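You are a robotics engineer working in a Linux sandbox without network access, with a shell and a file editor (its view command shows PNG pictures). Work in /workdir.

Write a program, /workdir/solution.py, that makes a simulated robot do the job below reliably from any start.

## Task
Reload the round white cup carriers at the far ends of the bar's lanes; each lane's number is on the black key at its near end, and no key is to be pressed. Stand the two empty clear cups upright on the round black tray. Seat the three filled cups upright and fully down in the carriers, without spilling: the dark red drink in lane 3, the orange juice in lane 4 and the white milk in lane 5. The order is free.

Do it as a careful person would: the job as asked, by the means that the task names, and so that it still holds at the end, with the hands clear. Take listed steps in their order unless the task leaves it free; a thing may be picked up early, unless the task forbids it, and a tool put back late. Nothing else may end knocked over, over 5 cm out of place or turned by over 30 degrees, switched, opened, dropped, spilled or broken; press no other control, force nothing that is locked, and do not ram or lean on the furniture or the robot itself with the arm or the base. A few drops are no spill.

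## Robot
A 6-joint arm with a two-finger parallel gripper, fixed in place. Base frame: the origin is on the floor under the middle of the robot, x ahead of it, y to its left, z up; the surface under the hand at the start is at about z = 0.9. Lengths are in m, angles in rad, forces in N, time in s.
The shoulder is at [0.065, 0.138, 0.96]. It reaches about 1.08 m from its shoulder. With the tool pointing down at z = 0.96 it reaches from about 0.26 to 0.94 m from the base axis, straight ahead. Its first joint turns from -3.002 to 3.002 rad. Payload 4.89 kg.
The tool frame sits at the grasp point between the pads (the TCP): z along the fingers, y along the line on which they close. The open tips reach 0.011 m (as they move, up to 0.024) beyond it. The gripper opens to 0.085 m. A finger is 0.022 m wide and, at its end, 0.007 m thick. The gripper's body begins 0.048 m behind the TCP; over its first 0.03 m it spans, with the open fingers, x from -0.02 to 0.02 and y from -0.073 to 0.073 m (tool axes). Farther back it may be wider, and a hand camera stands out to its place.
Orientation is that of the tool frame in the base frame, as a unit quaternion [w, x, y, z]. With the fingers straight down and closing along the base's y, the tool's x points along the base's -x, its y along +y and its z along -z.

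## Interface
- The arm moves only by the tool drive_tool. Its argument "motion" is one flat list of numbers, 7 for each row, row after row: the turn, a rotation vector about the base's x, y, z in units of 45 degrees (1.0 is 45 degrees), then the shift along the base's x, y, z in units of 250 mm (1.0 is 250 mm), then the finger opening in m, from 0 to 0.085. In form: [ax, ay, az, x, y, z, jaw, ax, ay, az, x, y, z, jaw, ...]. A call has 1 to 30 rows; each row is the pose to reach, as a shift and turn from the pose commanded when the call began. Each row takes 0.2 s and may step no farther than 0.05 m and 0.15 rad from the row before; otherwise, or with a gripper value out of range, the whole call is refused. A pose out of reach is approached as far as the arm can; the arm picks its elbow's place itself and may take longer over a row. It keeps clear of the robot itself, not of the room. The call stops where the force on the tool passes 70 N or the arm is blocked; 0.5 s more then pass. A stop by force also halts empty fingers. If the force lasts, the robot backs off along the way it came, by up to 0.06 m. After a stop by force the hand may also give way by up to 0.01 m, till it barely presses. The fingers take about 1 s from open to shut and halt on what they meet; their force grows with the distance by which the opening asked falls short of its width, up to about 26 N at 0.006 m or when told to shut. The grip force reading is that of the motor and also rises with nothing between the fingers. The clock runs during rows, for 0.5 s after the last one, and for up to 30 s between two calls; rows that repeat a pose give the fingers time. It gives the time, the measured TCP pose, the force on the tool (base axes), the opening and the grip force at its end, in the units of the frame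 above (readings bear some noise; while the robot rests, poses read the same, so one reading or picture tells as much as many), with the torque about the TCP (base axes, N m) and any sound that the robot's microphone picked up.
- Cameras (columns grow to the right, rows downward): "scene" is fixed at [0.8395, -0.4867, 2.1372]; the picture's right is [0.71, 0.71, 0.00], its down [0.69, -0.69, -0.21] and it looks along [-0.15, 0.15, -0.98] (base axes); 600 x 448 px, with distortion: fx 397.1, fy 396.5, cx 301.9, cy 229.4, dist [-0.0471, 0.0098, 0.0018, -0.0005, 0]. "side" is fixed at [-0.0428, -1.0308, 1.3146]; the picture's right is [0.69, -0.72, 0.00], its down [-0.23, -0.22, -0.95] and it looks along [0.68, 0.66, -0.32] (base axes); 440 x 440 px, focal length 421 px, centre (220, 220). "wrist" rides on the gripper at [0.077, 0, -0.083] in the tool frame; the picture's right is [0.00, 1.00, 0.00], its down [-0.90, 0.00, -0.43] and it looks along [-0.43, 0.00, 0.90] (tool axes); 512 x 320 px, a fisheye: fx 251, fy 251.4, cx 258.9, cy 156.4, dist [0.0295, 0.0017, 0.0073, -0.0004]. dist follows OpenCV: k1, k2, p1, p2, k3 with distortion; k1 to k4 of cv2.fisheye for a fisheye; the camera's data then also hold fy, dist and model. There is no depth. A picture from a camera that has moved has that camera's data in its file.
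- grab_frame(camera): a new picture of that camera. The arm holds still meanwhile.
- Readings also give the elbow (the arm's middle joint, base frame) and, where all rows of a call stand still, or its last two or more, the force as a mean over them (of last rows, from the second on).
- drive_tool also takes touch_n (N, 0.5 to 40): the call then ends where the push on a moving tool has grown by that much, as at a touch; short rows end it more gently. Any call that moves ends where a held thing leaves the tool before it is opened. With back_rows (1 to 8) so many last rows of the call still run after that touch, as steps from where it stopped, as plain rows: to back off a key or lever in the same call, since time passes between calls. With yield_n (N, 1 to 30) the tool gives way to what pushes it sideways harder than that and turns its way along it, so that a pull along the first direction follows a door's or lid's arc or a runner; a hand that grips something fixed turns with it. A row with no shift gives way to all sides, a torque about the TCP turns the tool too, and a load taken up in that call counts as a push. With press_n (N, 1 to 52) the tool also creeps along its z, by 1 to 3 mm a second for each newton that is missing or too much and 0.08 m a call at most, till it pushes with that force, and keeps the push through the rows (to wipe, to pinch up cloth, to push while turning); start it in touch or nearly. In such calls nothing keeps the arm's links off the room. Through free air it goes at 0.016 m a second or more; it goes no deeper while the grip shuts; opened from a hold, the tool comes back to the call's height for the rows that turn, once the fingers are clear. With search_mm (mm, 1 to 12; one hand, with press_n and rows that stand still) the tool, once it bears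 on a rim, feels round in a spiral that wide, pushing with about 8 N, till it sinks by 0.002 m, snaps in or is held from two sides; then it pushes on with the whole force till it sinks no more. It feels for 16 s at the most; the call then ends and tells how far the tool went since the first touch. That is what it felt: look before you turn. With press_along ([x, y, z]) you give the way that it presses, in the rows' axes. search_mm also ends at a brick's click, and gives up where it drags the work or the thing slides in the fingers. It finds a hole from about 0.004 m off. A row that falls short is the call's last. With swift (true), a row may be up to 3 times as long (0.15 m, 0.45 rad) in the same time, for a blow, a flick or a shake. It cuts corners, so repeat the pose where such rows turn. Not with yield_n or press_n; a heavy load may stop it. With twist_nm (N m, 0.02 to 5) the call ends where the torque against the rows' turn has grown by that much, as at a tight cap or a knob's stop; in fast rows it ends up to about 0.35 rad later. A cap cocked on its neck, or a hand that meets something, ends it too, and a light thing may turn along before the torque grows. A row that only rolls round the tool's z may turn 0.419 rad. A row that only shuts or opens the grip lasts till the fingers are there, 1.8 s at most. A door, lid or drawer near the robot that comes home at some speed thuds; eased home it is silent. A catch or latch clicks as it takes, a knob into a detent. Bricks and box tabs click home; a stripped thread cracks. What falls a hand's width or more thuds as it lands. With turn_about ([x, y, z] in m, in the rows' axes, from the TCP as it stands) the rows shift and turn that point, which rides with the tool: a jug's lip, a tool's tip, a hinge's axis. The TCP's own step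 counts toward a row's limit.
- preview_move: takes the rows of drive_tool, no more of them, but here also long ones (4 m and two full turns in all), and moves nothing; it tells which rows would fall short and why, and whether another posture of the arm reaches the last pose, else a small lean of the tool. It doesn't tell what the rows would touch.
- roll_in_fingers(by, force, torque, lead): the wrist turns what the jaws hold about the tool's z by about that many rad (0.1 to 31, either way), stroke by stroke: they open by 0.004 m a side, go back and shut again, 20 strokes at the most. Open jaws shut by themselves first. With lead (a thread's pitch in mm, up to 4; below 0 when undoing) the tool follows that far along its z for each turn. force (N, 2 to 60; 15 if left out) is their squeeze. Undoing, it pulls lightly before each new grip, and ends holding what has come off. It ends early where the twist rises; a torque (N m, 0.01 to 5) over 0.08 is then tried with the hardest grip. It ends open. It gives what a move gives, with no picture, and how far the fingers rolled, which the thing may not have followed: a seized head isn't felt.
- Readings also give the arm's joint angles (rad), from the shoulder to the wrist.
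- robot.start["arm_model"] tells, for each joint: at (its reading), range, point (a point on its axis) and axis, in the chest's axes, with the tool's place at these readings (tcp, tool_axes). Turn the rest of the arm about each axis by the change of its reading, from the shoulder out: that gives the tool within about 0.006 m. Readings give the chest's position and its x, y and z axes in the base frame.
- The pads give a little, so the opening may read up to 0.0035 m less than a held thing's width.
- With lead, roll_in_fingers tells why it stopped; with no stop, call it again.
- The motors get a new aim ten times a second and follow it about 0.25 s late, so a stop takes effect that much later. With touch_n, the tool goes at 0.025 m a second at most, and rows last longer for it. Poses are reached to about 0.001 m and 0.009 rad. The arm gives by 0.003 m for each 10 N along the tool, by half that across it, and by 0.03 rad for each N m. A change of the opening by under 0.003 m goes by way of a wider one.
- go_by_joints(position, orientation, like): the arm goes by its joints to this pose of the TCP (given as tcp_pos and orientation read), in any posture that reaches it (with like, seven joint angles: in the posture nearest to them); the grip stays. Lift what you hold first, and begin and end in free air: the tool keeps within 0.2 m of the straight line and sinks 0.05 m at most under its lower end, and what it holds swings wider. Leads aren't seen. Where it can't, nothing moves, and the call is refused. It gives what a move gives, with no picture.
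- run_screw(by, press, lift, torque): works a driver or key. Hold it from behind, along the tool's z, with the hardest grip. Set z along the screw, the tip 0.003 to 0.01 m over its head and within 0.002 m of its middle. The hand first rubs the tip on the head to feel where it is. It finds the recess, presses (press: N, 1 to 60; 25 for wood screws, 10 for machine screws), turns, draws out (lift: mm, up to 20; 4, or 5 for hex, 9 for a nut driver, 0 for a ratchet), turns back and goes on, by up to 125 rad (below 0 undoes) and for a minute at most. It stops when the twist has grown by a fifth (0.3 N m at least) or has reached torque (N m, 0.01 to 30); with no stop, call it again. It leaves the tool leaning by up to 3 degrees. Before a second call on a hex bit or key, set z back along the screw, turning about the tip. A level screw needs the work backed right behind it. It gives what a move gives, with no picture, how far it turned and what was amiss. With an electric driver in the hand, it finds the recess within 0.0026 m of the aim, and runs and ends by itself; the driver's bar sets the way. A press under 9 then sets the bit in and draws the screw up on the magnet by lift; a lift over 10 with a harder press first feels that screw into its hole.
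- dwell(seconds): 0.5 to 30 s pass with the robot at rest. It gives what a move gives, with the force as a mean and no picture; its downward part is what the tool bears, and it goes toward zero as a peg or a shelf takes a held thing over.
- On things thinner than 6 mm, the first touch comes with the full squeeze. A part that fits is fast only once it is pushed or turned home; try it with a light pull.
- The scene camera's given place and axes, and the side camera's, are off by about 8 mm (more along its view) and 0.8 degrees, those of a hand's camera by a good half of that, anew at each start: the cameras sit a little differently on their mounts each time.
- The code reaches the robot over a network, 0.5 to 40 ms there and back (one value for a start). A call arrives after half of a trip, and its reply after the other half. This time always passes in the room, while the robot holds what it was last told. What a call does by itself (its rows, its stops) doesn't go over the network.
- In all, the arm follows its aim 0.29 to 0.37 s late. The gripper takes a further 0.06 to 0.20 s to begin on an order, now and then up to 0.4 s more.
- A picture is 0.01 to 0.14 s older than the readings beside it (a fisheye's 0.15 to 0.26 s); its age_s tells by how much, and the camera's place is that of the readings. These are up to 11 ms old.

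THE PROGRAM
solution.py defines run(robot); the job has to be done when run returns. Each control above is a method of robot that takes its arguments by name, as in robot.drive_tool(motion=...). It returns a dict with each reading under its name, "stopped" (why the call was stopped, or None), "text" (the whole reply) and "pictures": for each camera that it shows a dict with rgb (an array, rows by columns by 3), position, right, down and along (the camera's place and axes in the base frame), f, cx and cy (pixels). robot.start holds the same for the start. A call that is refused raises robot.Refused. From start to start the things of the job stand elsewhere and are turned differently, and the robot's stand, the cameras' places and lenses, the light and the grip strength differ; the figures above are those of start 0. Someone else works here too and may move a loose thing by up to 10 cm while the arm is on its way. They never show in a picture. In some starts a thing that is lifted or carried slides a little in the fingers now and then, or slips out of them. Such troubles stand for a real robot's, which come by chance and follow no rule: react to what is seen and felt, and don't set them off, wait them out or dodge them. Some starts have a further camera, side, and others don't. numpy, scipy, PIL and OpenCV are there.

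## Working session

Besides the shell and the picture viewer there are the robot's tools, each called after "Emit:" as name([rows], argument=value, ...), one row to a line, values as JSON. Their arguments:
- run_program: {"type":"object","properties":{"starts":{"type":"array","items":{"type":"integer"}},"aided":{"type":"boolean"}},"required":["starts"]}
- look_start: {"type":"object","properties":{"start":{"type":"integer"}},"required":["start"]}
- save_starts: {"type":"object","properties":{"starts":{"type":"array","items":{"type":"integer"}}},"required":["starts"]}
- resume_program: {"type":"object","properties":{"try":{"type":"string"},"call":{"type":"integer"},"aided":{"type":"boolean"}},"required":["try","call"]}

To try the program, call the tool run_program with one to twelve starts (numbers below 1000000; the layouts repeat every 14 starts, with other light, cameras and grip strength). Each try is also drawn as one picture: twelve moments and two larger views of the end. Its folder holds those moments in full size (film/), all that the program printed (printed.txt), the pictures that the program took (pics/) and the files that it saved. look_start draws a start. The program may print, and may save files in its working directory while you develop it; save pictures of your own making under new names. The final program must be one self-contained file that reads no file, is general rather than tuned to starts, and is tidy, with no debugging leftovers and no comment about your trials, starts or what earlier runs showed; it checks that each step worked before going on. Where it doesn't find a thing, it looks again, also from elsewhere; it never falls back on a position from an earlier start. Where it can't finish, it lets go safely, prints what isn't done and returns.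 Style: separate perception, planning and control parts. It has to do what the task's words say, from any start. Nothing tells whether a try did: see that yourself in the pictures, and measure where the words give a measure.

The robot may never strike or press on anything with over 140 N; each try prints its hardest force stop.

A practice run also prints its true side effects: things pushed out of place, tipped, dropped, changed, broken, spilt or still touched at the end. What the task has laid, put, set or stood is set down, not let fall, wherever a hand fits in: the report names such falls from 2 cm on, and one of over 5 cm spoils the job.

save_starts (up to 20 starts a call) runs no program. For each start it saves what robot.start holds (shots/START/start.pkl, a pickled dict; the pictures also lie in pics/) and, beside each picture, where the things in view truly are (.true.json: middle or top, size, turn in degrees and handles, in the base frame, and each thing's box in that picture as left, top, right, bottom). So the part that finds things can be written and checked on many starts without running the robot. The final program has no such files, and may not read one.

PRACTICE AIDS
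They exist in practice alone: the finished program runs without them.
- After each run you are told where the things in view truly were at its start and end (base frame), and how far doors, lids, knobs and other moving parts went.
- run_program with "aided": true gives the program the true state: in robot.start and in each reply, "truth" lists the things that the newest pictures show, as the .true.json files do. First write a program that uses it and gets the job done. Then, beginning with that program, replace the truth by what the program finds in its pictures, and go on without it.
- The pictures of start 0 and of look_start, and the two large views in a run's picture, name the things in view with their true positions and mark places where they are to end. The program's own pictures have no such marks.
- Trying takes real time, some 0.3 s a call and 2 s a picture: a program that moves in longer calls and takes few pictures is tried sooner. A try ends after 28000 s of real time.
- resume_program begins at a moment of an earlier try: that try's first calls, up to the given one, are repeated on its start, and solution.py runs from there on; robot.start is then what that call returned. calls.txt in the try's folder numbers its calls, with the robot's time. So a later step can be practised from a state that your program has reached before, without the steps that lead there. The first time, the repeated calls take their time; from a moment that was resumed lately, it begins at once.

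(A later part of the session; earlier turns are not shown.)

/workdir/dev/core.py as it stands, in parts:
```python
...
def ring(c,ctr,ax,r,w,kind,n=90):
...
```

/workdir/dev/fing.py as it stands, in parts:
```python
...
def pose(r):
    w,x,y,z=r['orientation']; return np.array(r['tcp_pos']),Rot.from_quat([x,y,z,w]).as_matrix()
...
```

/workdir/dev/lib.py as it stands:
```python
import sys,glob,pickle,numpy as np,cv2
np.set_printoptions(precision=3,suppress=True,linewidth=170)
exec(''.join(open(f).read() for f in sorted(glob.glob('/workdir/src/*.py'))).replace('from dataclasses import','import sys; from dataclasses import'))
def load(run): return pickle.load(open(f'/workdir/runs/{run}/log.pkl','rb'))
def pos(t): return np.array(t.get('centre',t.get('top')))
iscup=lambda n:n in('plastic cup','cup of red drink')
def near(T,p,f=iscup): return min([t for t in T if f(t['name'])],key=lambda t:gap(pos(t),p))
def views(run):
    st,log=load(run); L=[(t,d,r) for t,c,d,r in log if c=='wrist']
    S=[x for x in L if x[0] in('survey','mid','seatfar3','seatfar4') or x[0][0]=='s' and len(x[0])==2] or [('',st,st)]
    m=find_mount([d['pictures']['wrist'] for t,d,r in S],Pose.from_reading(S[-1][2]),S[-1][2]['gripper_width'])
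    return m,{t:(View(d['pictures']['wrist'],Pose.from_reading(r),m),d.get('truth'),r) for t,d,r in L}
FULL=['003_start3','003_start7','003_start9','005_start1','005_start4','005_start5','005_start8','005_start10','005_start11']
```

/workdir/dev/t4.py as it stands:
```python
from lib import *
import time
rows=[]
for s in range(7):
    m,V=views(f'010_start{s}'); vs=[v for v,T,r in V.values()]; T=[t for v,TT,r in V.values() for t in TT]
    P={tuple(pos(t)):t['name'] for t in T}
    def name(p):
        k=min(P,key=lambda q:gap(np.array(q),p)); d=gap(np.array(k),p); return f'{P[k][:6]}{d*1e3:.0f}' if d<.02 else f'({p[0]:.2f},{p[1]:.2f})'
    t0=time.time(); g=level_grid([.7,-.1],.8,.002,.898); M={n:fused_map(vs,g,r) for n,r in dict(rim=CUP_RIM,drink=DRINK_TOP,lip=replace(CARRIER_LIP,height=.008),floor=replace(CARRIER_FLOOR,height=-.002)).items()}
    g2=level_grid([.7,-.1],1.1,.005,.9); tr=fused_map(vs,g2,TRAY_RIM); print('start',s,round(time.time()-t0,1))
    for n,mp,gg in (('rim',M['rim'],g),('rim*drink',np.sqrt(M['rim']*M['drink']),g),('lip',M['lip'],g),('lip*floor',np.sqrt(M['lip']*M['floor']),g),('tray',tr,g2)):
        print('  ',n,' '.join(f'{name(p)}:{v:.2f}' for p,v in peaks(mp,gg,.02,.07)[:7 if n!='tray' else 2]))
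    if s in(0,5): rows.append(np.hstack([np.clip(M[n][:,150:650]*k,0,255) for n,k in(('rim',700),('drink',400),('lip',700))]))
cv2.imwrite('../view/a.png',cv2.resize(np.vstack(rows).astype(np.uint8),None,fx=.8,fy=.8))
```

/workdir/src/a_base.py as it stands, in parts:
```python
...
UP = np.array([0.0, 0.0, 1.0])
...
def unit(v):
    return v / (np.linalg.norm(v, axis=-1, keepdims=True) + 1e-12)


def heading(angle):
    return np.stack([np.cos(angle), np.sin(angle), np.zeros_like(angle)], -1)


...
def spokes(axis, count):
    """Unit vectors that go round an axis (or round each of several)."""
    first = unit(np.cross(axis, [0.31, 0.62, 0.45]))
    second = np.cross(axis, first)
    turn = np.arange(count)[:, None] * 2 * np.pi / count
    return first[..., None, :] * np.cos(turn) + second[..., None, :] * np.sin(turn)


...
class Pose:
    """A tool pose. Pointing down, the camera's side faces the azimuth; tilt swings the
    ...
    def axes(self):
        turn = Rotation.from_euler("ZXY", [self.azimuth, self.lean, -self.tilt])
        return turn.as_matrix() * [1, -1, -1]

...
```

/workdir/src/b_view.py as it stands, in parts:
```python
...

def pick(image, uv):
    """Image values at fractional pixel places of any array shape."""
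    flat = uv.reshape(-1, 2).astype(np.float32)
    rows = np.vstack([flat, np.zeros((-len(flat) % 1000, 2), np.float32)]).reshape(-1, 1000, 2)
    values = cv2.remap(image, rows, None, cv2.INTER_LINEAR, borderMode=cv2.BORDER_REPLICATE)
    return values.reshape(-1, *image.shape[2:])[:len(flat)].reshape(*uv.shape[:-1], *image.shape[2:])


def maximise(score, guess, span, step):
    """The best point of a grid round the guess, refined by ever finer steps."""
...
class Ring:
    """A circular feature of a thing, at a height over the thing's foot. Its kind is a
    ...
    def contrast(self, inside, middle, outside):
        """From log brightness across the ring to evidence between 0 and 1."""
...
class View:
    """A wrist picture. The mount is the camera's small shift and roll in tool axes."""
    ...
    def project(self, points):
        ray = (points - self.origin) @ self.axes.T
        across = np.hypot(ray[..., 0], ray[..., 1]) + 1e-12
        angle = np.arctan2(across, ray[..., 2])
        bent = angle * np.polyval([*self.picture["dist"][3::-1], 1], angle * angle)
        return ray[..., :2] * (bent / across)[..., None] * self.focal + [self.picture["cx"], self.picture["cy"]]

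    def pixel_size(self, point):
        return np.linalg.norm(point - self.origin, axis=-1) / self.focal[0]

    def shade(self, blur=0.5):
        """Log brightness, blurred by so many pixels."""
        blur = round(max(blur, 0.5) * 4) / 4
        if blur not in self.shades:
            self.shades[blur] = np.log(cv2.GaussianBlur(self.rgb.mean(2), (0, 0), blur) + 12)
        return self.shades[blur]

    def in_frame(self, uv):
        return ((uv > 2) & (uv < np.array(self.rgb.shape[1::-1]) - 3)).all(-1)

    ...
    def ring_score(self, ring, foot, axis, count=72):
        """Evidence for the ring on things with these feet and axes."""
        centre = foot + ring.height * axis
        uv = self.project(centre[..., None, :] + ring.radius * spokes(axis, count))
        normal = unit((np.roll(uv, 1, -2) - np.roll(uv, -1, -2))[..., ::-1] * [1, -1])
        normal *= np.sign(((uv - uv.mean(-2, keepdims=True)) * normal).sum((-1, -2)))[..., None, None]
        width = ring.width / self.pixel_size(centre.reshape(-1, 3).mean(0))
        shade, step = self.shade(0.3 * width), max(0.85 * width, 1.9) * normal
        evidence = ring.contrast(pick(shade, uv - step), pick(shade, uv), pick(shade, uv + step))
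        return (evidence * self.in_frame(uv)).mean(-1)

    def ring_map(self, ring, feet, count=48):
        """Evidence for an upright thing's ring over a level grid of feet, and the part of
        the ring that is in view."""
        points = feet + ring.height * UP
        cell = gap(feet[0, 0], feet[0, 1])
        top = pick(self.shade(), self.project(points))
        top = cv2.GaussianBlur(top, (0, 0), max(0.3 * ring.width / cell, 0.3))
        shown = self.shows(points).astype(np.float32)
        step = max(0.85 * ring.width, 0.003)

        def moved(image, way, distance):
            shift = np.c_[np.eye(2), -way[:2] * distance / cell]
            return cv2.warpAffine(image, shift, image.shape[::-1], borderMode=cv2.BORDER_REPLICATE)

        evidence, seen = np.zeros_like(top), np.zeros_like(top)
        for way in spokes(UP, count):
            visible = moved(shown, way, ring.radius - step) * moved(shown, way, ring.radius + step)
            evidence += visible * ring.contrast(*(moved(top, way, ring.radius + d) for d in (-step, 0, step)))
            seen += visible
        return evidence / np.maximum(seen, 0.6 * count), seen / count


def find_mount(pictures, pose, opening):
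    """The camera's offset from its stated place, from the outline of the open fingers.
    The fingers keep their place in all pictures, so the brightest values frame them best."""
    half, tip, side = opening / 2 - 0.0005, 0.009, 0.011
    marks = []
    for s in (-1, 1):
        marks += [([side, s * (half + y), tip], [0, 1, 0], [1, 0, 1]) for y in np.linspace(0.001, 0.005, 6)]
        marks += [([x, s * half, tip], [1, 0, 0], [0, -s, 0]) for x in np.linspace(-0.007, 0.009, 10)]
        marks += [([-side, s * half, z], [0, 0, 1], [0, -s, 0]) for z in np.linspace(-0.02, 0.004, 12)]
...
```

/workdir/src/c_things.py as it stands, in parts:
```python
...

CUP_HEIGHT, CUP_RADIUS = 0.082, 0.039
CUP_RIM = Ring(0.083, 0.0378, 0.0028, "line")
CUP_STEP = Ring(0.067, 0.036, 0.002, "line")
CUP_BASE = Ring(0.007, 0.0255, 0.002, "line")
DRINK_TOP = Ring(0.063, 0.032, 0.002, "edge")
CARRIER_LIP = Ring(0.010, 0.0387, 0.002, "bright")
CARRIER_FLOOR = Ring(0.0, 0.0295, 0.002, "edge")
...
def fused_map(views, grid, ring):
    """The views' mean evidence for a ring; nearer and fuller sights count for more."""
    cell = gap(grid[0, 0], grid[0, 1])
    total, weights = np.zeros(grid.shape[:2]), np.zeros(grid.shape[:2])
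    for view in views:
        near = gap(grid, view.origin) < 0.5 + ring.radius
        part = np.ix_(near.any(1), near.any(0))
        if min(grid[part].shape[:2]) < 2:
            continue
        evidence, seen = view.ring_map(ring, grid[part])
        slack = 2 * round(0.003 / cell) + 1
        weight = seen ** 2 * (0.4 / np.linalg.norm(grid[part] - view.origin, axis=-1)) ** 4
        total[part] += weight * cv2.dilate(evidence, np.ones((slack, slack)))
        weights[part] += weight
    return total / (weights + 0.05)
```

```bash
cd /workdir; python3 - <<'E'
s=open('/workdir/src/b_view.py').read()
old=s[s.index("        evidence, seen = np.zeros_like(top), np.zeros_like(top)"):s.index("def find_mount")]
new='''        evidence, seen = np.zeros((2, SECTORS, *top.shape), np.float32)
        for i, way in enumerate(spokes(UP, count)):
            visible = moved(shown, way, ring.radius - step) * moved(shown, way, ring.radius + step)
            across = [moved(top, way, ring.radius + d) for d in (-step, 0, step)]
            evidence[i * SECTORS // count] += visible * ring.contrast(*across)
            seen[i * SECTORS // count] += visible
        all_round = (np.sqrt(evidence * seen).sum(0) / np.maximum(seen.sum(0), 0.7 * count)) ** 2
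        return all_round, seen.sum(0) / count


'''
s=s.replace(old,new)
s=s.replace('''        return (evidence * self.in_frame(uv)).mean(-1)
''','''        sectors = (evidence * self.in_frame(uv)).reshape(*evidence.shape[:-1], SECTORS, -1).mean(-1)
        return np.sqrt(sectors).mean(-1) ** 2
''')
s=s.replace('''def pick(image, uv):''','''SECTORS = 12  # a ring's evidence counts for more where it is spread over all of these


def pick(image, uv):''')
open('/workdir/src/b_view.py','w').write(s)
s=open('/workdir/src/c_things.py').read()
s=s.replace("        slack = 2","        evidence = np.maximum(evidence - cv2.GaussianBlur(evidence, (0, 0), 0.25 * ring.radius / cell), 0)\n        slack = 2")
open('/workdir/src/c_things.py','w').write(s)
E
cd dev; sed -i 's/peaks(mp,gg,.02,.07)/peaks(mp,gg,.005,.07)/' t4.py; python3 t4.py | grep -v 'lip\*'
```

```text
start 0 10.4
   rim plasti3:0.17 plasti7:0.15 plasti0:0.13 (0.96,-0.16):0.07 cup of7:0.07 (0.55,-0.55):0.07 (0.29,-0.39):0.06
   rim*drink plasti4:0.15 cup of4:0.14 plasti4:0.11 plasti2:0.08 (0.42,-0.16):0.07 (0.28,0.32):0.07 (0.29,-0.39):0.07
   lip plasti4:0.18 plasti5:0.16 third 5:0.09 (1.00,0.62):0.04 (0.14,0.47):0.04 (0.49,-0.42):0.03 (0.28,0.24):0.03
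   tray round 10:0.31 (0.96,0.25):0.06
start 1 13.4
   rim plasti0:0.20 plasti4:0.15 plasti4:0.13 plasti3:0.13 (0.93,0.04):0.09 (0.94,-0.24):0.07 cup of4:0.07
   rim*drink plasti2:0.17 cup of3:0.13 plasti5:0.09 plasti3:0.08 plasti9:0.07 (0.22,-0.28):0.07 (0.93,0.04):0.07
   lip plasti5:0.17 plasti4:0.13 third 4:0.12 (1.01,0.52):0.07 (1.08,-0.26):0.04 (0.58,-0.66):0.04 (0.27,-0.55):0.04
   tray round 5:0.36 (0.42,-0.09):0.06
start 2 13.8
   rim plasti3:0.20 plasti4:0.17 plasti7:0.14 (1.06,-0.53):0.14 cup of9:0.09 (0.95,-0.16):0.09 (0.93,0.11):0.09
   rim*drink plasti1:0.17 cup of5:0.16 plasti7:0.15 plasti4:0.09 (0.28,0.20):0.07 (0.93,0.12):0.07 (0.40,0.64):0.07
   lip plasti4:0.22 plasti5:0.17 third 7:0.15 (1.00,0.62):0.07 (0.78,-0.62):0.06 (0.27,-0.43):0.06 (0.22,-0.27):0.05
   tray round 11:0.28 (0.81,0.26):0.07
start 3 12.7
   rim plasti3:0.16 plasti2:0.13 plasti2:0.10 plasti3:0.09 (0.94,0.64):0.08 cup of2:0.08 (0.58,-0.64):0.07
   rim*drink cup of2:0.15 plasti1:0.14 plasti4:0.10 plasti2:0.08 plasti4:0.07 (0.31,-0.06):0.06 (0.22,-0.28):0.06
   lip plasti2:0.17 plasti2:0.13 third 2:0.06 (0.58,-0.59):0.04 (0.16,0.22):0.04 (0.22,-0.25):0.03 (0.57,-0.68):0.03
   tray round 8:0.34 (0.46,0.38):0.07
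start 4 11.2
   rim plasti4:0.18 plasti3:0.15 plasti2:0.10 (0.25,0.00):0.10 (0.93,0.65):0.09 plasti2:0.09 (0.94,0.18):0.08
   rim*drink cup of3:0.15 plasti3:0.14 plasti4:0.12 plasti4:0.09 plasti3:0.08 (0.95,0.66):0.07 (0.25,0.00):0.07
   lip plasti2:0.20 plasti3:0.15 third 2:0.06 (0.61,-0.54):0.04 (0.22,0.25):0.04 (0.17,-0.28):0.03 (0.44,-0.46):0.03
   tray round 8:0.34 (0.46,0.39):0.08
start 5 12.8
   rim plasti1:0.24 plasti2:0.17 plasti4:0.15 (1.11,-0.50):0.14 plasti1:0.14 (0.93,0.64):0.11 (1.15,-0.38):0.10
   rim*drink plasti1:0.18 cup of6:0.15 plasti3:0.12 plasti0:0.11 plasti4:0.09 (0.29,0.28):0.08 (1.12,-0.50):0.07
   lip plasti3:0.21 plasti3:0.19 third 3:0.12 (0.58,-0.63):0.04 (0.27,0.41):0.04 (0.21,-0.28):0.04 (0.56,-0.72):0.04
   tray round 6:0.37 (0.46,0.39):0.07
start 6 12.8
   rim plasti3:0.19 plasti6:0.14 cup of4:0.13 plasti3:0.13 plasti5:0.11 (0.93,0.64):0.09 (0.93,0.18):0.08
   rim*drink plasti3:0.17 cup of4:0.16 plasti1:0.10 plasti3:0.10 (0.30,-0.30):0.08 plasti5:0.08 (0.93,0.65):0.06
   lip plasti5:0.23 plasti6:0.22 third 10:0.06 (0.41,-0.55):0.04 (0.27,-0.30):0.04 (0.21,0.24):0.03 (0.76,-0.50):0.03
   tray round 5:0.41 (0.46,0.38):0.08
```

```bash
cd /workdir; cat >> src/c_things.py <<'E'


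@dataclass
class Cup:
    """A cup: the middle of its foot, its axis toward the mouth and its drink, if any."""
    foot: np.ndarray
    axis: np.ndarray = field(default_factory=UP.copy)
    drink: str = None

    @property
    def lean(self):
        return np.arccos(np.clip(self.axis[2], -1, 1))

    def point(self, height):
        return self.foot + height * self.axis


def cup_score(views, foot, axis, filled):
    """Evidence for cups with these feet and axes. A drink's top stays level."""
    total = 0
    for view in views:
        if filled:
            inner = 0.5 * view.ring_score(DRINK_TOP, foot + DRINK_TOP.height * (axis - LEVEL(axis)), LEVEL(axis))
        else:
            inner = 0.5 * view.ring_score(CUP_BASE, foot, axis)
        total += view.ring_score(CUP_RIM, foot, axis) + 0.5 * view.ring_score(CUP_STEP, foot, axis) + inner
    return total / len(views)
LEVEL=lambda a:UP

def fit_cup(views, cup, reach, depth, swing=0.0):
    """The cup that fits the views best, with its rim's score. The rim may be off by reach
    across the last view and by depth along it, the axis by swing."""
    rim, filled = cup.point(CUP_RIM.height), cup.drink is not None
    sight = unit(rim - views[-1].origin)
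    ways = np.vstack([spokes(sight, 4)[:2], sight])
    turns = spokes(cup.axis, 4)[:2]

    def posed(x):
        axis = unit(cup.axis + x[..., 3:] @ turns) if x.shape[-1] > 3 else cup.axis
        return rim + x[..., :3] @ ways - CUP_RIM.height * axis, axis

    def whole(x):
        return cup_score(views, *posed(x), filled)

    cell = max(2 * views[-1].pixel_size(rim), 0.001)
    x, _ = maximise(whole, np.zeros(3), [reach, reach, depth], [cell, cell, 0.003])
    if swing:
        x, _ = maximise(whole, np.r_[x, 0, 0], [cell, cell, 0.002, swing, swing], [cell, cell, 0.002, 0.04, 0.04])
    foot, axis = posed(x)
    return Cup(foot, axis, cup.drink), views[-1].ring_score(CUP_RIM, foot, axis)


def drink_in(view, cup):
    """The drink that an upright cup's colour and rings tell of, or None for an empty one."""
    disc = cup.point(DRINK_TOP.height) + np.array([0.006, 0.012, 0.018, 0.024])[:, None, None] * spokes(UP, 24)
    pixels = view.rgb.reshape(-1, 3)
    white = np.median(pixels[pixels.sum(1) >= np.percentile(pixels.sum(1), 65)], 0)
    red, green, blue = np.median(pick(view.rgb, view.project(disc)).reshape(-1, 3), 0) / white
    view.dbg=(red,green,blue,view.ring_score(DRINK_TOP, cup.foot, UP),view.ring_score(CUP_BASE, cup.foot, UP))
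    if blue < 0.65 * red:
        return "orange juice" if red > 0.65 else "red drink"
    return None
E
cat > dev/t5.py <<'E'
from lib import *
import time,collections
rng=np.random.default_rng(0); S=collections.defaultdict(list); C=collections.defaultdict(list)
for run in FULL[3:]:
    m,V=views(run)
    for tag,(v,T,r) in V.items():
        k=tag.split('_')[0]
        if k not in('far','close','in','after'): continue
        t=near(T,v.pose.p)
        if t['tilt']: continue
        f=pos(t)-.041*UP; t0=time.time()
        c,s=fit_cup([v],Cup(f+rng.uniform(-.005,.005,3)*[1,1,.5],drink=None if tag[-2]=='e' else 'x'),.009,.006)
        e=c.foot-f; h=heading(v.pose.azimuth); S[k+tag[-2]].append([e@h*1e3,e@np.cross(UP,h)*1e3,e[2]*1e3,s,time.time()-t0])
        if k in('far','after'): drink_in(v,c); C[k+tag[-2:]].append(v.dbg)
for k,a in S.items(): a=np.array(a); print(k,len(a),'mean',a.mean(0),'sd',a.std(0)[:3],'max',np.abs(a).max(0)[:3],'min score',a[:,3].min().round(2))
for k,a in C.items(): a=np.array(a); print(k,a.min(0),a.max(0))
E
cd dev; python3 t5.py
```

```text
fare 12 mean [-5.091  0.283  2.914  0.184  0.044] sd [4.096 1.624 5.493] max [15.359  3.859  8.333] min score 0.12
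closee 12 mean [ 1.608 -1.979 -3.944  0.289  0.088] sd [2.211 1.655 4.515] max [4.394 6.957 9.851] min score 0.21
ine 12 mean [ 1.251 -2.361 -3.821  0.234  0.096] sd [3.196 3.011 2.512] max [8.366 9.782 8.881] min score 0.14
aftere 11 mean [-2.241 -0.595  3.818  0.798  0.055] sd [0.752 0.893 0.717] max [3.421 1.482 4.726] min score 0.76
farf 18 mean [ 1.566 -0.401 -1.23   0.268  0.042] sd [2.904 0.847 2.773] max [7.531 2.056 7.012] min score 0.2
closef 18 mean [ 0.257 -0.62  -0.7    0.298  0.086] sd [1.029 0.568 1.519] max [2.971 1.373 4.672] min score 0.24
inf 18 mean [ 0.03  -0.432 -0.632  0.301  0.093] sd [1.1   0.617 2.013] max [3.055 1.345 4.356] min score 0.16
afterf 16 mean [-2.626  0.025  0.598  0.225  0.053] sd [3.503 1.015 3.659] max [11.519  2.118  8.38 ] min score 0.13
fare5 [0.68  0.672 0.679 0.247 0.056] [0.705 0.69  0.701 0.343 0.146]
aftere5 [0.265 0.255 0.248 0.329 0.395] [0.445 0.444 0.463 0.393 0.635]
fare4 [0.625 0.616 0.646 0.307 0.027] [0.726 0.726 0.782 0.412 0.204]
aftere4 [0.26  0.247 0.237 0.292 0.405] [0.298 0.29  0.289 0.369 0.548]
farf3 [0.167 0.037 0.029 0.723 0.026] [0.181 0.05  0.042 0.846 0.104]
afterf3 [0.157 0.031 0.025 0.777 0.007] [0.179 0.046 0.035 0.818 0.111]
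farf4 [0.922 0.571 0.076 0.296 0.021] [1.005 0.631 0.098 0.409 0.051]
afterf4 [0.811 0.508 0.072 0.408 0.015] [0.887 0.567 0.107 0.559 0.056]
farf5 [0.854 0.837 0.775 0.375 0.016] [0.94  0.924 0.871 0.422 0.067]
afterf5 [0.945 0.935 0.933 0.385 0.008] [0.986 0.979 0.964 0.489 0.023]
```

```bash
cd /workdir/dev; cat >> lib.py <<'E'
def overlay(v,cups,size=380,span=.062,rings=None,label=''):
    c=v.project(cups[0][0].point(.06)); h=span/v.pixel_size(cups[0][0].point(.083)); k=size/2/h
    A=np.array([[k,0,size/2-k*c[0]],[0,k,size/2-k*c[1]]]); im=cv2.warpAffine(v.picture['rgb'][:,:,::-1],A,(size,size),flags=cv2.INTER_CUBIC)
    for cup,col in cups:
        for r in rings or (CUP_RIM,CUP_STEP,DRINK_TOP if cup.drink else CUP_BASE):
            for u in v.project(cup.point(r.height)+r.radius*spokes(cup.axis,16)): cv2.circle(im,tuple((A@np.r_[u,1]).round().astype(int)),1,col,-1)
    cv2.putText(im,label,(3,12),0,.42,(0,140,0),1); return im
def save(ims,cols,name='a'):
    ims=ims+[ims[0]*0]*(-len(ims)%cols); cv2.imwrite(f'/workdir/view/{name}.png',np.vstack([np.hstack(ims[i:i+cols]) for i in range(0,len(ims),cols)]))
E
cat > t6.py <<'E'
from lib import *
ims=[]
for run in ('005_start1','005_start4','005_start11'):
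    m,V=views(run)
    for tag in('far_e5','close_e4','in_e5','after_e4'):
        v,T,r=V[tag]; f=pos(near(T,v.pose.p))-.041*UP
        c,s=fit_cup([v],Cup(f),.009,.006); ims.append(overlay(v,[(Cup(f),(0,255,0)),(c,(0,0,255))],label=f'{run} {tag} {(c.foot-f)*1e3}'))
save(ims,4)
E
python3 t6.py
```

```text
(no output)
```

View /workdir/view/a.png

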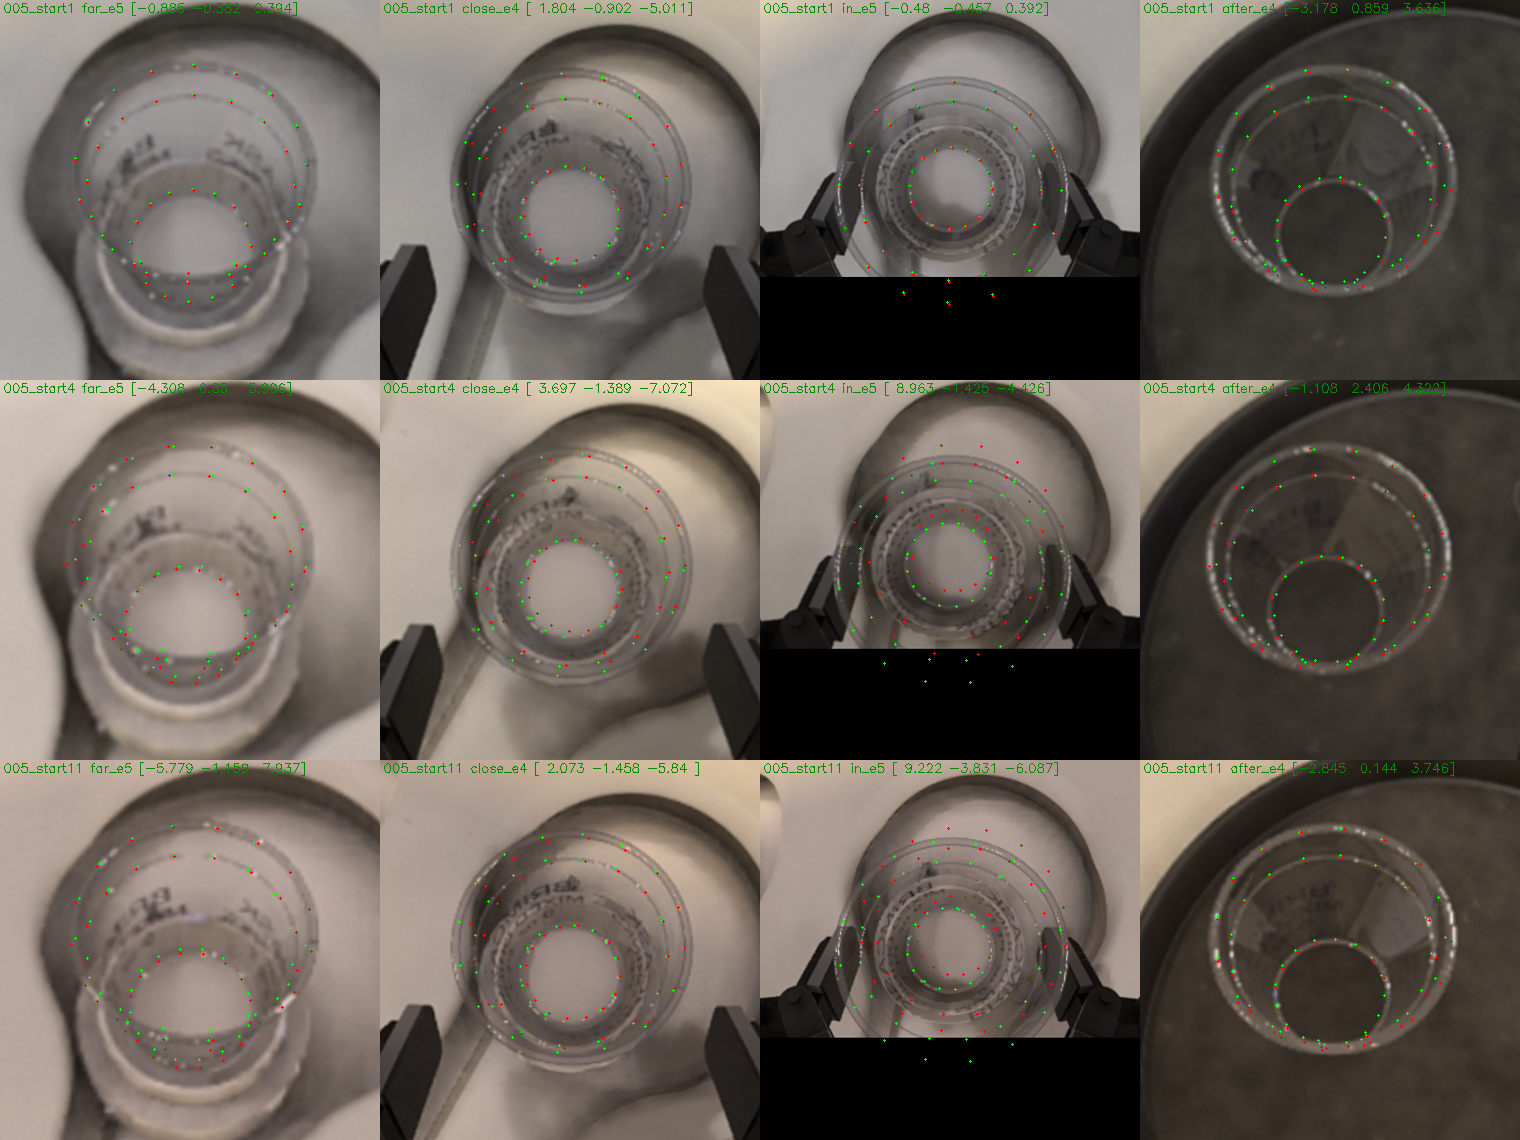

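```bash
cd /workdir/dev; cat > t7.py <<'E'
from lib import *
ims=[]
for run in ('005_start1','005_start4','005_start11','005_start10'):
    m,V=views(run)
    for tag in('far_f5','close_f5','in_f5','in_f3','close_e5','over_e4'):
        v,T,r=V[tag]; f=pos(near(T,v.pose.p))-.041*UP
        R=np.arange(.046,.026,-.0001); a=v.pose.azimuth+np.linspace(-2.2,2.2,250)
        P=f+.082*UP+R[:,None,None]*heading(a)[None]
        im=pick(v.rgb,v.project(P))[:,:,::-1]; im=np.clip((im-np.percentile(im,2))/(np.percentile(im,99)-np.percentile(im,2))*255,0,255).astype(np.uint8).copy()
        for rr in range(28,46,2): y=int((.046-rr/1e3)/.0001); cv2.putText(im,str(rr),(8,y+4),0,.33,(0,0,255)); im[y,:7]=(0,0,255); im[y,122:128]=(0,0,255)
        cv2.putText(im,tag,(150,12),0,.45,(0,160,0)); ims.append(im)
save(ims,6)
E
python3 t7.py
```

```text
(no output)
```

View /workdir/view/a.png

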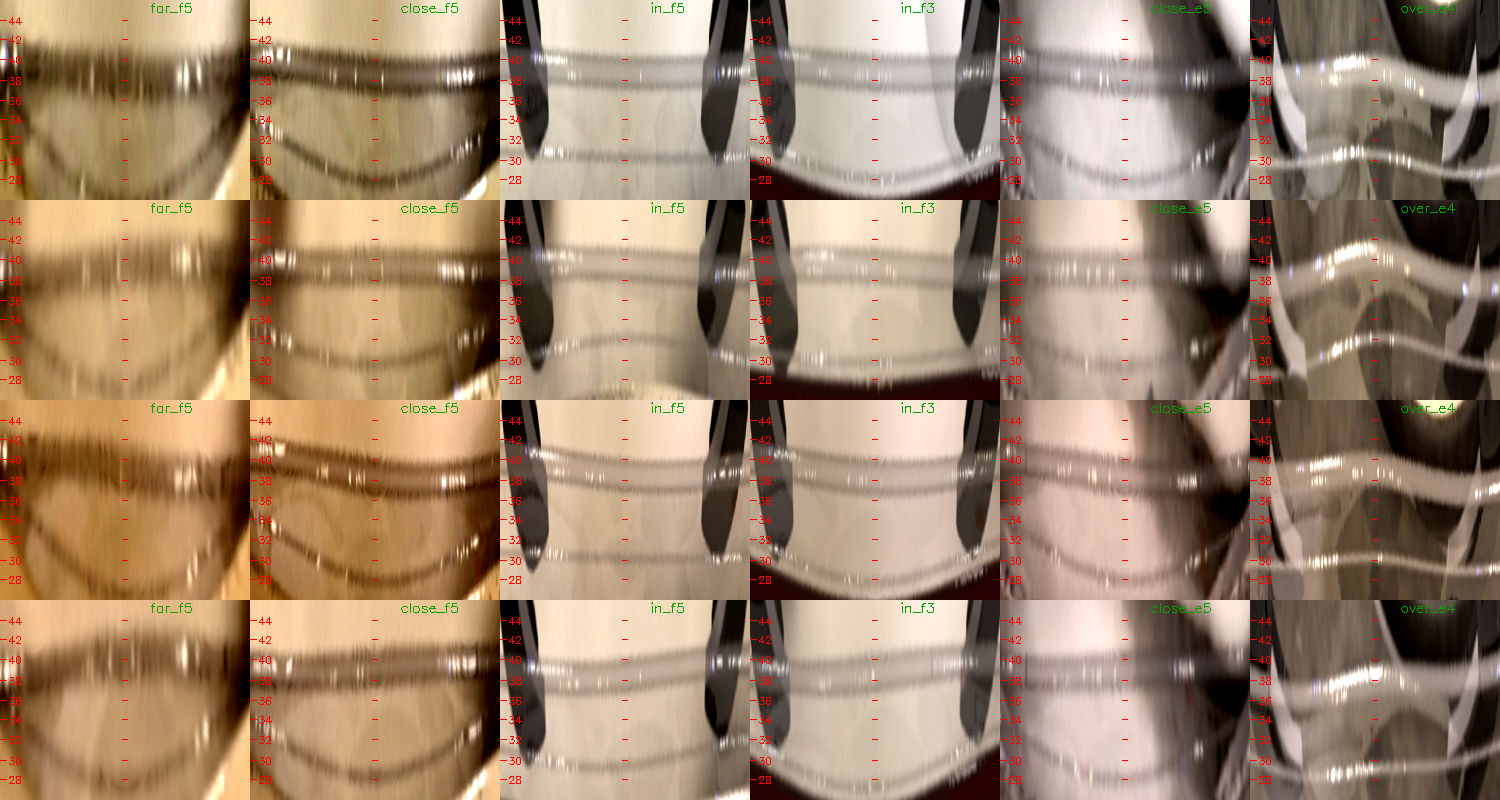

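```bash
cd /workdir; python3 - <<'E'
s=open('/workdir/src/b_view.py').read()
s=s.replace('''        all_round = (np.sqrt(evidence * seen).sum(0) / np.maximum(seen.sum(0), 0.7 * count)) ** 2
        return all_round, seen.sum(0) / count
''','''        return all_round(evidence / count, seen / count, 0), seen.sum(0) / count
''')
s=s.replace('''        sectors = (evidence * self.in_frame(uv)).reshape(*evidence.shape[:-1], SECTORS, -1).mean(-1)
        return np.sqrt(sectors).mean(-1) ** 2
''','''        seen = self.in_frame(uv).reshape(*evidence.shape[:-1], SECTORS, -1) / count
        return all_round((evidence.reshape(seen.shape) * seen).sum(-1), seen.sum(-1), -1)
''')
s=s.replace('''SECTORS = 12  # a ring's evidence counts for more where it is spread over all of these


''','''SECTORS = 12


def all_round(evidence, seen, axis):
    """Sums a ring's evidence over its sectors so that an even spread beats one strong arc."""
    return (np.sqrt(evidence * seen).sum(axis) / np.maximum(seen.sum(axis), 0.65)) ** 2


''')
open('/workdir/src/b_view.py','w').write(s)
E
cd dev; cat > t1.py <<'E'
from lib import *
V={run:views(run)[1] for run in FULL[3:]}
def heat(sel,ring,dh=.006):
    H=ring.height+np.arange(-dh,dh+1e-6,.001); R=ring.radius+np.arange(-.002,.00201,.00025); S=np.zeros((len(H),len(R))); n=0
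    for run in V:
        for tag,(v,T,r) in V[run].items():
            if not sel(tag): continue
            t=near(T,v.pose.p)
            if t['tilt']: continue
            f=pos(t)-.041*UP; n+=1
            x,_=maximise(lambda X:v.ring_score(RIM,f+np.c_[X,0*X[:,0]],UP),np.zeros(2),[.002,.002],[.001,.001]); f=f+np.r_[x,0]
            for j,rr in enumerate(R): S[:,j]+=v.ring_score(replace(ring,height=0,radius=rr),f+H[:,None]*UP,UP)
    S/=n; i,j=np.unravel_index(S.argmax(),S.shape); print(ring.kind,ring.width,n,S.max().round(3),H[i].round(4),R[j].round(5),'r at given h',R[S[len(H)//2].argmax()].round(5))
RIM=Ring(.082,.0388,.0035,'line')
F=lambda t:t[:-1] in('far_f','close_f','in_f','after_f'); E=lambda t:t[:-1] in('after_e','over_e','down_e')
heat(F,RIM); heat(E,RIM)
for w in(.0012,.002): heat(F,Ring(.067,.036,w,'line')); heat(E,Ring(.067,.036,w,'line'))
heat(E,Ring(.005,.026,.0015,'line'))
for k in '345': heat(lambda t:F(t) and t[-1]==k,DRINK_TOP)
E
python3 t1.py
```

```text
line 0.0035 70 0.257 0.082 0.0388 r at given h 0.0388
line 0.0035 27 0.628 0.081 0.03905 r at given h 0.0388
line 0.0012 70 0.134 0.068 0.0355 r at given h 0.03575
line 0.0012 27 0.308 0.066 0.03625 r at given h 0.03575
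line 0.002 70 0.139 0.068 0.0355 r at given h 0.03575
line 0.002 27 0.381 0.066 0.03625 r at given h 0.03575
line 0.0015 27 0.284 0.002 0.02675 r at given h 0.026
edge 0.002 23 0.873 0.069 0.03275 r at given h 0.03375
edge 0.002 24 0.545 0.057 0.03275 r at given h 0.031
edge 0.002 23 0.46 0.059 0.032 r at given h 0.03125
```

```bash
cd /workdir; python3 - <<'E'
s=open('/workdir/src/c_things.py').read()
s=s.replace('''CUP_HEIGHT, CUP_RADIUS = 0.082, 0.039
CUP_RIM = Ring(0.083, 0.0378, 0.0028, "line")
CUP_STEP = Ring(0.067, 0.036, 0.002, "line")
CUP_BASE = Ring(0.007, 0.0255, 0.002, "line")
DRINK_TOP = Ring(0.063, 0.032, 0.002, "edge")
''','''CUP_RIM = Ring(0.082, 0.0388, 0.0035, "line")
CUP_STEP = Ring(0.067, 0.0358, 0.0016, "line")
CUP_BASE = Ring(0.003, 0.0265, 0.0016, "line")
''')
s=s[:s.index('@dataclass\nclass Cup')]+'''def drink_top(level):
    return Ring(level, 0.0262 + 0.1 * level, 0.002, "edge")


@dataclass(frozen=True)
class Cup:
    """A cup: the middle of its foot, its axis toward the mouth, its drink and the drink's level."""
    foot: np.ndarray
    axis: np.ndarray = field(default_factory=UP.copy)
    drink: str = None
    level: float = None

    @property
    def lean(self):
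        return np.arccos(np.clip(self.axis[2], -1, 1))

    def point(self, height):
        return self.foot + height * self.axis


LEVEL=lambda a:UP
def cup_score(views, cup, foot, axis, with_base):
    """Evidence for this cup with each of these feet and axes. A drink's top stays level."""
    total = 0
    for view in views:
        total += view.ring_score(CUP_RIM, foot, axis) + 0.7 * view.ring_score(CUP_STEP, foot, axis)
        if cup.level:
            total += 0.5 * view.ring_score(drink_top(cup.level), foot + cup.level * (axis - LEVEL(axis)), LEVEL(axis))
        elif with_base:
            total += 0.7 * view.ring_score(CUP_BASE, foot, axis)
    return total / len(views)


def fit_cup(views, cup, reach, depth, swing=0.0):
    """The cup's pose that fits the views best, and its rim's score. The rim may be off by
    reach across the last view and by depth along it, the axis by swing."""
    rim = cup.point(CUP_RIM.height)
    sight = unit(rim - views[-1].origin)
    ways = np.vstack([spokes(sight, 4)[:2], sight])
    turns = spokes(cup.axis, 4)[:2]
    cell = max(1.5 * views[-1].pixel_size(rim), 0.001)

    def posed(x):
        axis = unit(cup.axis + x[..., 3:] @ turns) if x.shape[-1] > 3 else cup.axis
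        return rim + x[..., :3] @ ways - CUP_RIM.height * axis, axis

    x, _ = maximise(lambda x: cup_score(views, replace(cup, level=None), *posed(x), False), np.zeros(3),
                    [reach, reach, depth], [cell, cell, 0.002])
    if swing:
        x, _ = maximise(lambda x: cup_score(views, cup, *posed(x), True), np.r_[x, 0, 0],
                        [cell, cell, 0.002, swing, swing], [cell, cell, 0.002, 0.035, 0.035])
    foot, axis = posed(x)
    return replace(cup, foot=foot, axis=axis), views[-1].ring_score(CUP_RIM, foot, axis)


def fit_level(views, cup):
    """The level at which a drink's top shows best in an upright cup, and its score."""
    levels = np.arange(0.045, 0.075, 0.0005)
    scores = [np.mean([view.ring_score(drink_top(h), cup.foot, UP) for view in views]) for h in levels]
    return levels[np.argmax(scores)], max(scores)
'''
open('/workdir/src/c_things.py','w').write(s)
E
cd dev; cat > t5.py <<'E'
import lib
from lib import *
import time,collections
rng=np.random.default_rng(0); S=collections.defaultdict(list); C=collections.defaultdict(list)
for run in FULL:
    m,V=views(run)
    for tag,(v,T,r) in V.items():
        k=tag.split('_')[0]
        if k not in('far','close','in','after'): continue
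        t=near(T,v.pose.p)
        if t['tilt']: continue
        f=pos(t)-.041*UP; t0=time.time()
        c,s=fit_cup([v],Cup(f+rng.uniform(-.005,.005,3)*[1,1,0]),.009,.006 if k in('close','in') else .002)
        e=c.foot-f; h=heading(v.pose.azimuth); S[k+tag[-2]].append([e@h*1e3,e@np.cross(UP,h)*1e3,e[2]*1e3,s,time.time()-t0])
        if k=='in' and tag[-2]=='f': C[tag].append(fit_level([v,V['close'+tag[2:]][0]],c))
for k,a in S.items(): a=np.array(a); print(k,len(a),'mean',a.mean(0),'sd',a.std(0)[:3],'max',np.abs(a).max(0)[:3],'min score',a[:,3].min().round(2))
for k,a in C.items(): print(k,np.array(a).T)
E
python3 t5.py
```

```text
fare 18 mean [-4.823  0.584 -1.805  0.167  0.035] sd [5.775 1.207 4.772] max [16.175  3.866 12.295] min score 0.1
closee 18 mean [ 0.52  -1.494 -3.827  0.259  0.095] sd [2.74  1.566 3.16 ] max [4.762 4.762 8.711] min score 0.15
ine 18 mean [-2.61  -3.436 -0.087  0.329  0.098] sd [2.411 2.339 3.139] max [6.044 7.513 6.658] min score 0.27
aftere 17 mean [-0.602 -0.049  0.867  0.804  0.045] sd [0.873 0.988 1.29 ] max [2.026 1.379 2.973] min score 0.72
farf 27 mean [ 0.528 -0.081 -0.737  0.249  0.034] sd [1.937 0.971 2.208] max [5.557 2.133 6.835] min score 0.19
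closef 27 mean [ 2.268 -0.4   -3.94   0.331  0.097] sd [1.31  0.698 2.2  ] max [4.604 1.618 7.823] min score 0.2
inf 27 mean [ 0.622 -0.31  -1.585  0.395  0.1  ] sd [1.733 0.641 2.365] max [4.387 1.798 7.198] min score 0.28
afterf 25 mean [-1.614 -0.076 -0.616  0.216  0.048] sd [2.161 1.846 2.622] max [7.371 5.969 6.605] min score 0.08
in_f3 [[0.07  0.07  0.07  0.07  0.068 0.068 0.069 0.07  0.068]
 [0.684 0.701 0.665 0.687 0.898 0.892 0.741 0.71  0.9  ]]
in_f5 [[0.06  0.06  0.059 0.059 0.06  0.06  0.06  0.06  0.06 ]
 [0.503 0.475 0.538 0.529 0.505 0.463 0.465 0.496 0.443]]
in_f4 [[0.06  0.06  0.06  0.06  0.059 0.06  0.06  0.06  0.06 ]
 [0.633 0.651 0.65  0.636 0.565 0.63  0.619 0.633 0.641]]
```

```bash
cd /workdir/dev; cat > t8.py <<'E'
from lib import *
import collections,os
if os.path.exists('cases.pkl'): raw=pickle.load(open('cases.pkl','rb'))
else:
    raw=[]
    for run in FULL:
        m,V=views(run)
        for tag,(v,T,r) in V.items():
            k=tag.split('_')[0]+tag[-2]
            if k in('fare','closee','ine','afterf','overf','closef','aftere'):
                t=near(T,v.pose.p)
                if not t['tilt']: raw.append((k,v.picture,(v.pose.p,v.pose.azimuth,v.pose.tilt,v.pose.lean),m,pos(t)-.041*UP))
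    pickle.dump(raw,open('cases.pkl','wb'))
cases=[(k,View(p,Pose(*q),m),f) for k,p,q,m,f in raw]
def band(v,foot,h,r,w,n=96,grp=4,dl=1.3,blur=.7,half=.04,pol=False):
    c=foot+h*UP; uv=v.project(c[...,None,:]+r*spokes(UP,n)); out=v.project(c[...,None,:]+(r+1e-3)*spokes(UP,n))-uv
    nn=unit((np.roll(uv,1,-2)-np.roll(uv,-1,-2))[...,::-1]*[1,-1]); k=(out*nn).sum(-1,keepdims=True); nn=nn*np.sign(k); hw=w/2/v.pixel_size(c.reshape(-1,3).mean(0))
    g=v.shade(blur); a=max(hw-dl,0); b=max(hw+dl,1.9); S=[pick(g,uv+o*nn).reshape(*uv.shape[:-2],-1,grp).mean(-1) for o in(-b,-a,a,b)]
    e1,e2=S[1]-S[0],S[2]-S[3]; br,dk=np.minimum(e1,e2),-np.maximum(e1,e2)
    if pol:
        if not hasattr(v,'wh'): v.wh=np.percentile(g,80)
        bg=(S[0]+S[3])/2-v.wh; br=br*(bg<-.3); dk=dk*(bg>-.65)
    e=np.maximum(np.maximum(br,dk),0); e=e/(e+half); seen=v.in_frame(uv).reshape(*e.shape,grp).all(-1).reshape(*e.shape[:-1],12,-1)/e.shape[-1]
    return all_round((e.reshape(seen.shape)*seen).sum(-1),seen.sum(-1),-1)
def test(name,fn):
    rng=np.random.default_rng(0); S=collections.defaultdict(list)
    for k,v,f in cases:
        g=f+rng.uniform(-.005,.005,3)*[1,1,0]; s=unit(g+.082*UP-v.origin); W=np.vstack([spokes(s,4)[:2],s]); cell=max(1.3*v.pixel_size(g+.082*UP),.0008)
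        x,sc=maximise(lambda X:fn(v,g+X@W),np.zeros(3),[.008,.008,.004],[cell,cell,.002]); e=g+x@W-f; S[k].append([np.linalg.norm(e@W[:2].T)*1e3,e@s*1e3,sc])
    print(name.ljust(16),' | '.join(f'{k} {np.median(a[:,0]):.1f}/{a[:,0].max():.1f} d{a[:,1].mean():+.1f}~{a[:,1].std():.1f} s{a[:,2].min():.2f}' for k,a in((k,np.array(a)) for k,a in S.items())),flush=True)
both=lambda **k:(lambda v,f:band(v,f,.082,.0388,.0035,**k)+.7*band(v,f,.067,.0358,.0012,**k))
if __name__=='__main__':
    test('old',lambda v,f:v.ring_score(CUP_RIM,f,UP)+.7*v.ring_score(CUP_STEP,f,UP))
    test('grp1',both(grp=1)); test('grp4',both()); test('grp4 pol',both(pol=True)); test('pol half.02',both(pol=True,half=.02)); test('rim pol',lambda v,f:band(v,f,.082,.0388,.0035,pol=True))
E
time python3 t8.py
```

```text
old              fare 1.7/15.9 d-2.0~4.3 s0.23 | closee 1.8/6.2 d+2.4~3.2 s0.29 | ine 4.7/9.3 d+0.6~2.8 s0.35 | aftere 1.1/2.1 d-1.1~1.5 s1.02 | closef 1.3/2.5 d+3.7~2.2 s0.24 | afterf 1.0/7.7 d+0.1~2.9 s0.25 | overf 1.8/7.6 d+2.4~2.4 s0.37
grp1             fare 1.3/8.0 d-0.2~5.3 s0.29 | closee 1.4/2.7 d+1.1~4.0 s0.44 | ine 0.5/0.9 d-0.2~0.8 s0.48 | aftere 1.0/2.2 d-2.1~1.2 s1.06 | closef 0.8/1.5 d-0.8~1.0 s0.39 | afterf 0.9/6.2 d+0.2~3.9 s0.43 | overf 1.3/3.6 d+0.7~1.7 s0.50
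grp4             fare 1.3/8.0 d-1.5~4.4 s0.28 | closee 1.7/2.4 d+1.3~4.0 s0.40 | ine 0.5/1.9 d-0.4~1.2 s0.53 | aftere 1.1/2.1 d-2.3~1.1 s1.07 | closef 0.8/2.5 d-0.4~1.6 s0.39 | afterf 1.0/7.1 d+0.2~3.0 s0.34 | overf 1.7/6.3 d+0.1~2.5 s0.46
grp4 pol         fare 1.1/5.8 d-2.6~3.7 s0.21 | closee 0.7/1.8 d-0.4~2.3 s0.32 | ine 0.4/1.5 d-0.3~1.0 s0.40 | aftere 1.2/1.9 d-1.7~1.4 s1.06 | closef 0.8/1.4 d-0.7~0.9 s0.38 | afterf 0.9/10.1 d+0.8~2.4 s0.22 | overf 1.0/4.4 d+1.6~1.9 s0.41
pol half.02      fare 1.1/6.3 d-2.2~3.9 s0.28 | closee 0.7/1.8 d-0.2~2.0 s0.42 | ine 0.5/1.5 d-0.3~1.0 s0.53 | aftere 1.2/2.0 d-1.7~1.3 s1.21 | closef 0.8/1.5 d-0.6~1.0 s0.49 | afterf 1.1/10.1 d+0.7~2.4 s0.29 | overf 1.2/4.4 d+1.9~1.8 s0.52
rim pol          fare 1.3/5.8 d-2.3~4.3 s0.15 | closee 1.1/2.6 d-0.3~3.4 s0.22 | ine 0.8/1.9 d-0.9~1.6 s0.31 | aftere 1.1/1.8 d-2.7~1.5 s0.83 | closef 0.9/2.2 d-0.5~1.7 s0.37 | afterf 1.8/15.2 d+0.5~3.0 s0.18 | overf 1.3/4.0 d+1.1~1.7 s0.23
real	2m4.508s
user	1m50.973s
sys	0m14.217s
```

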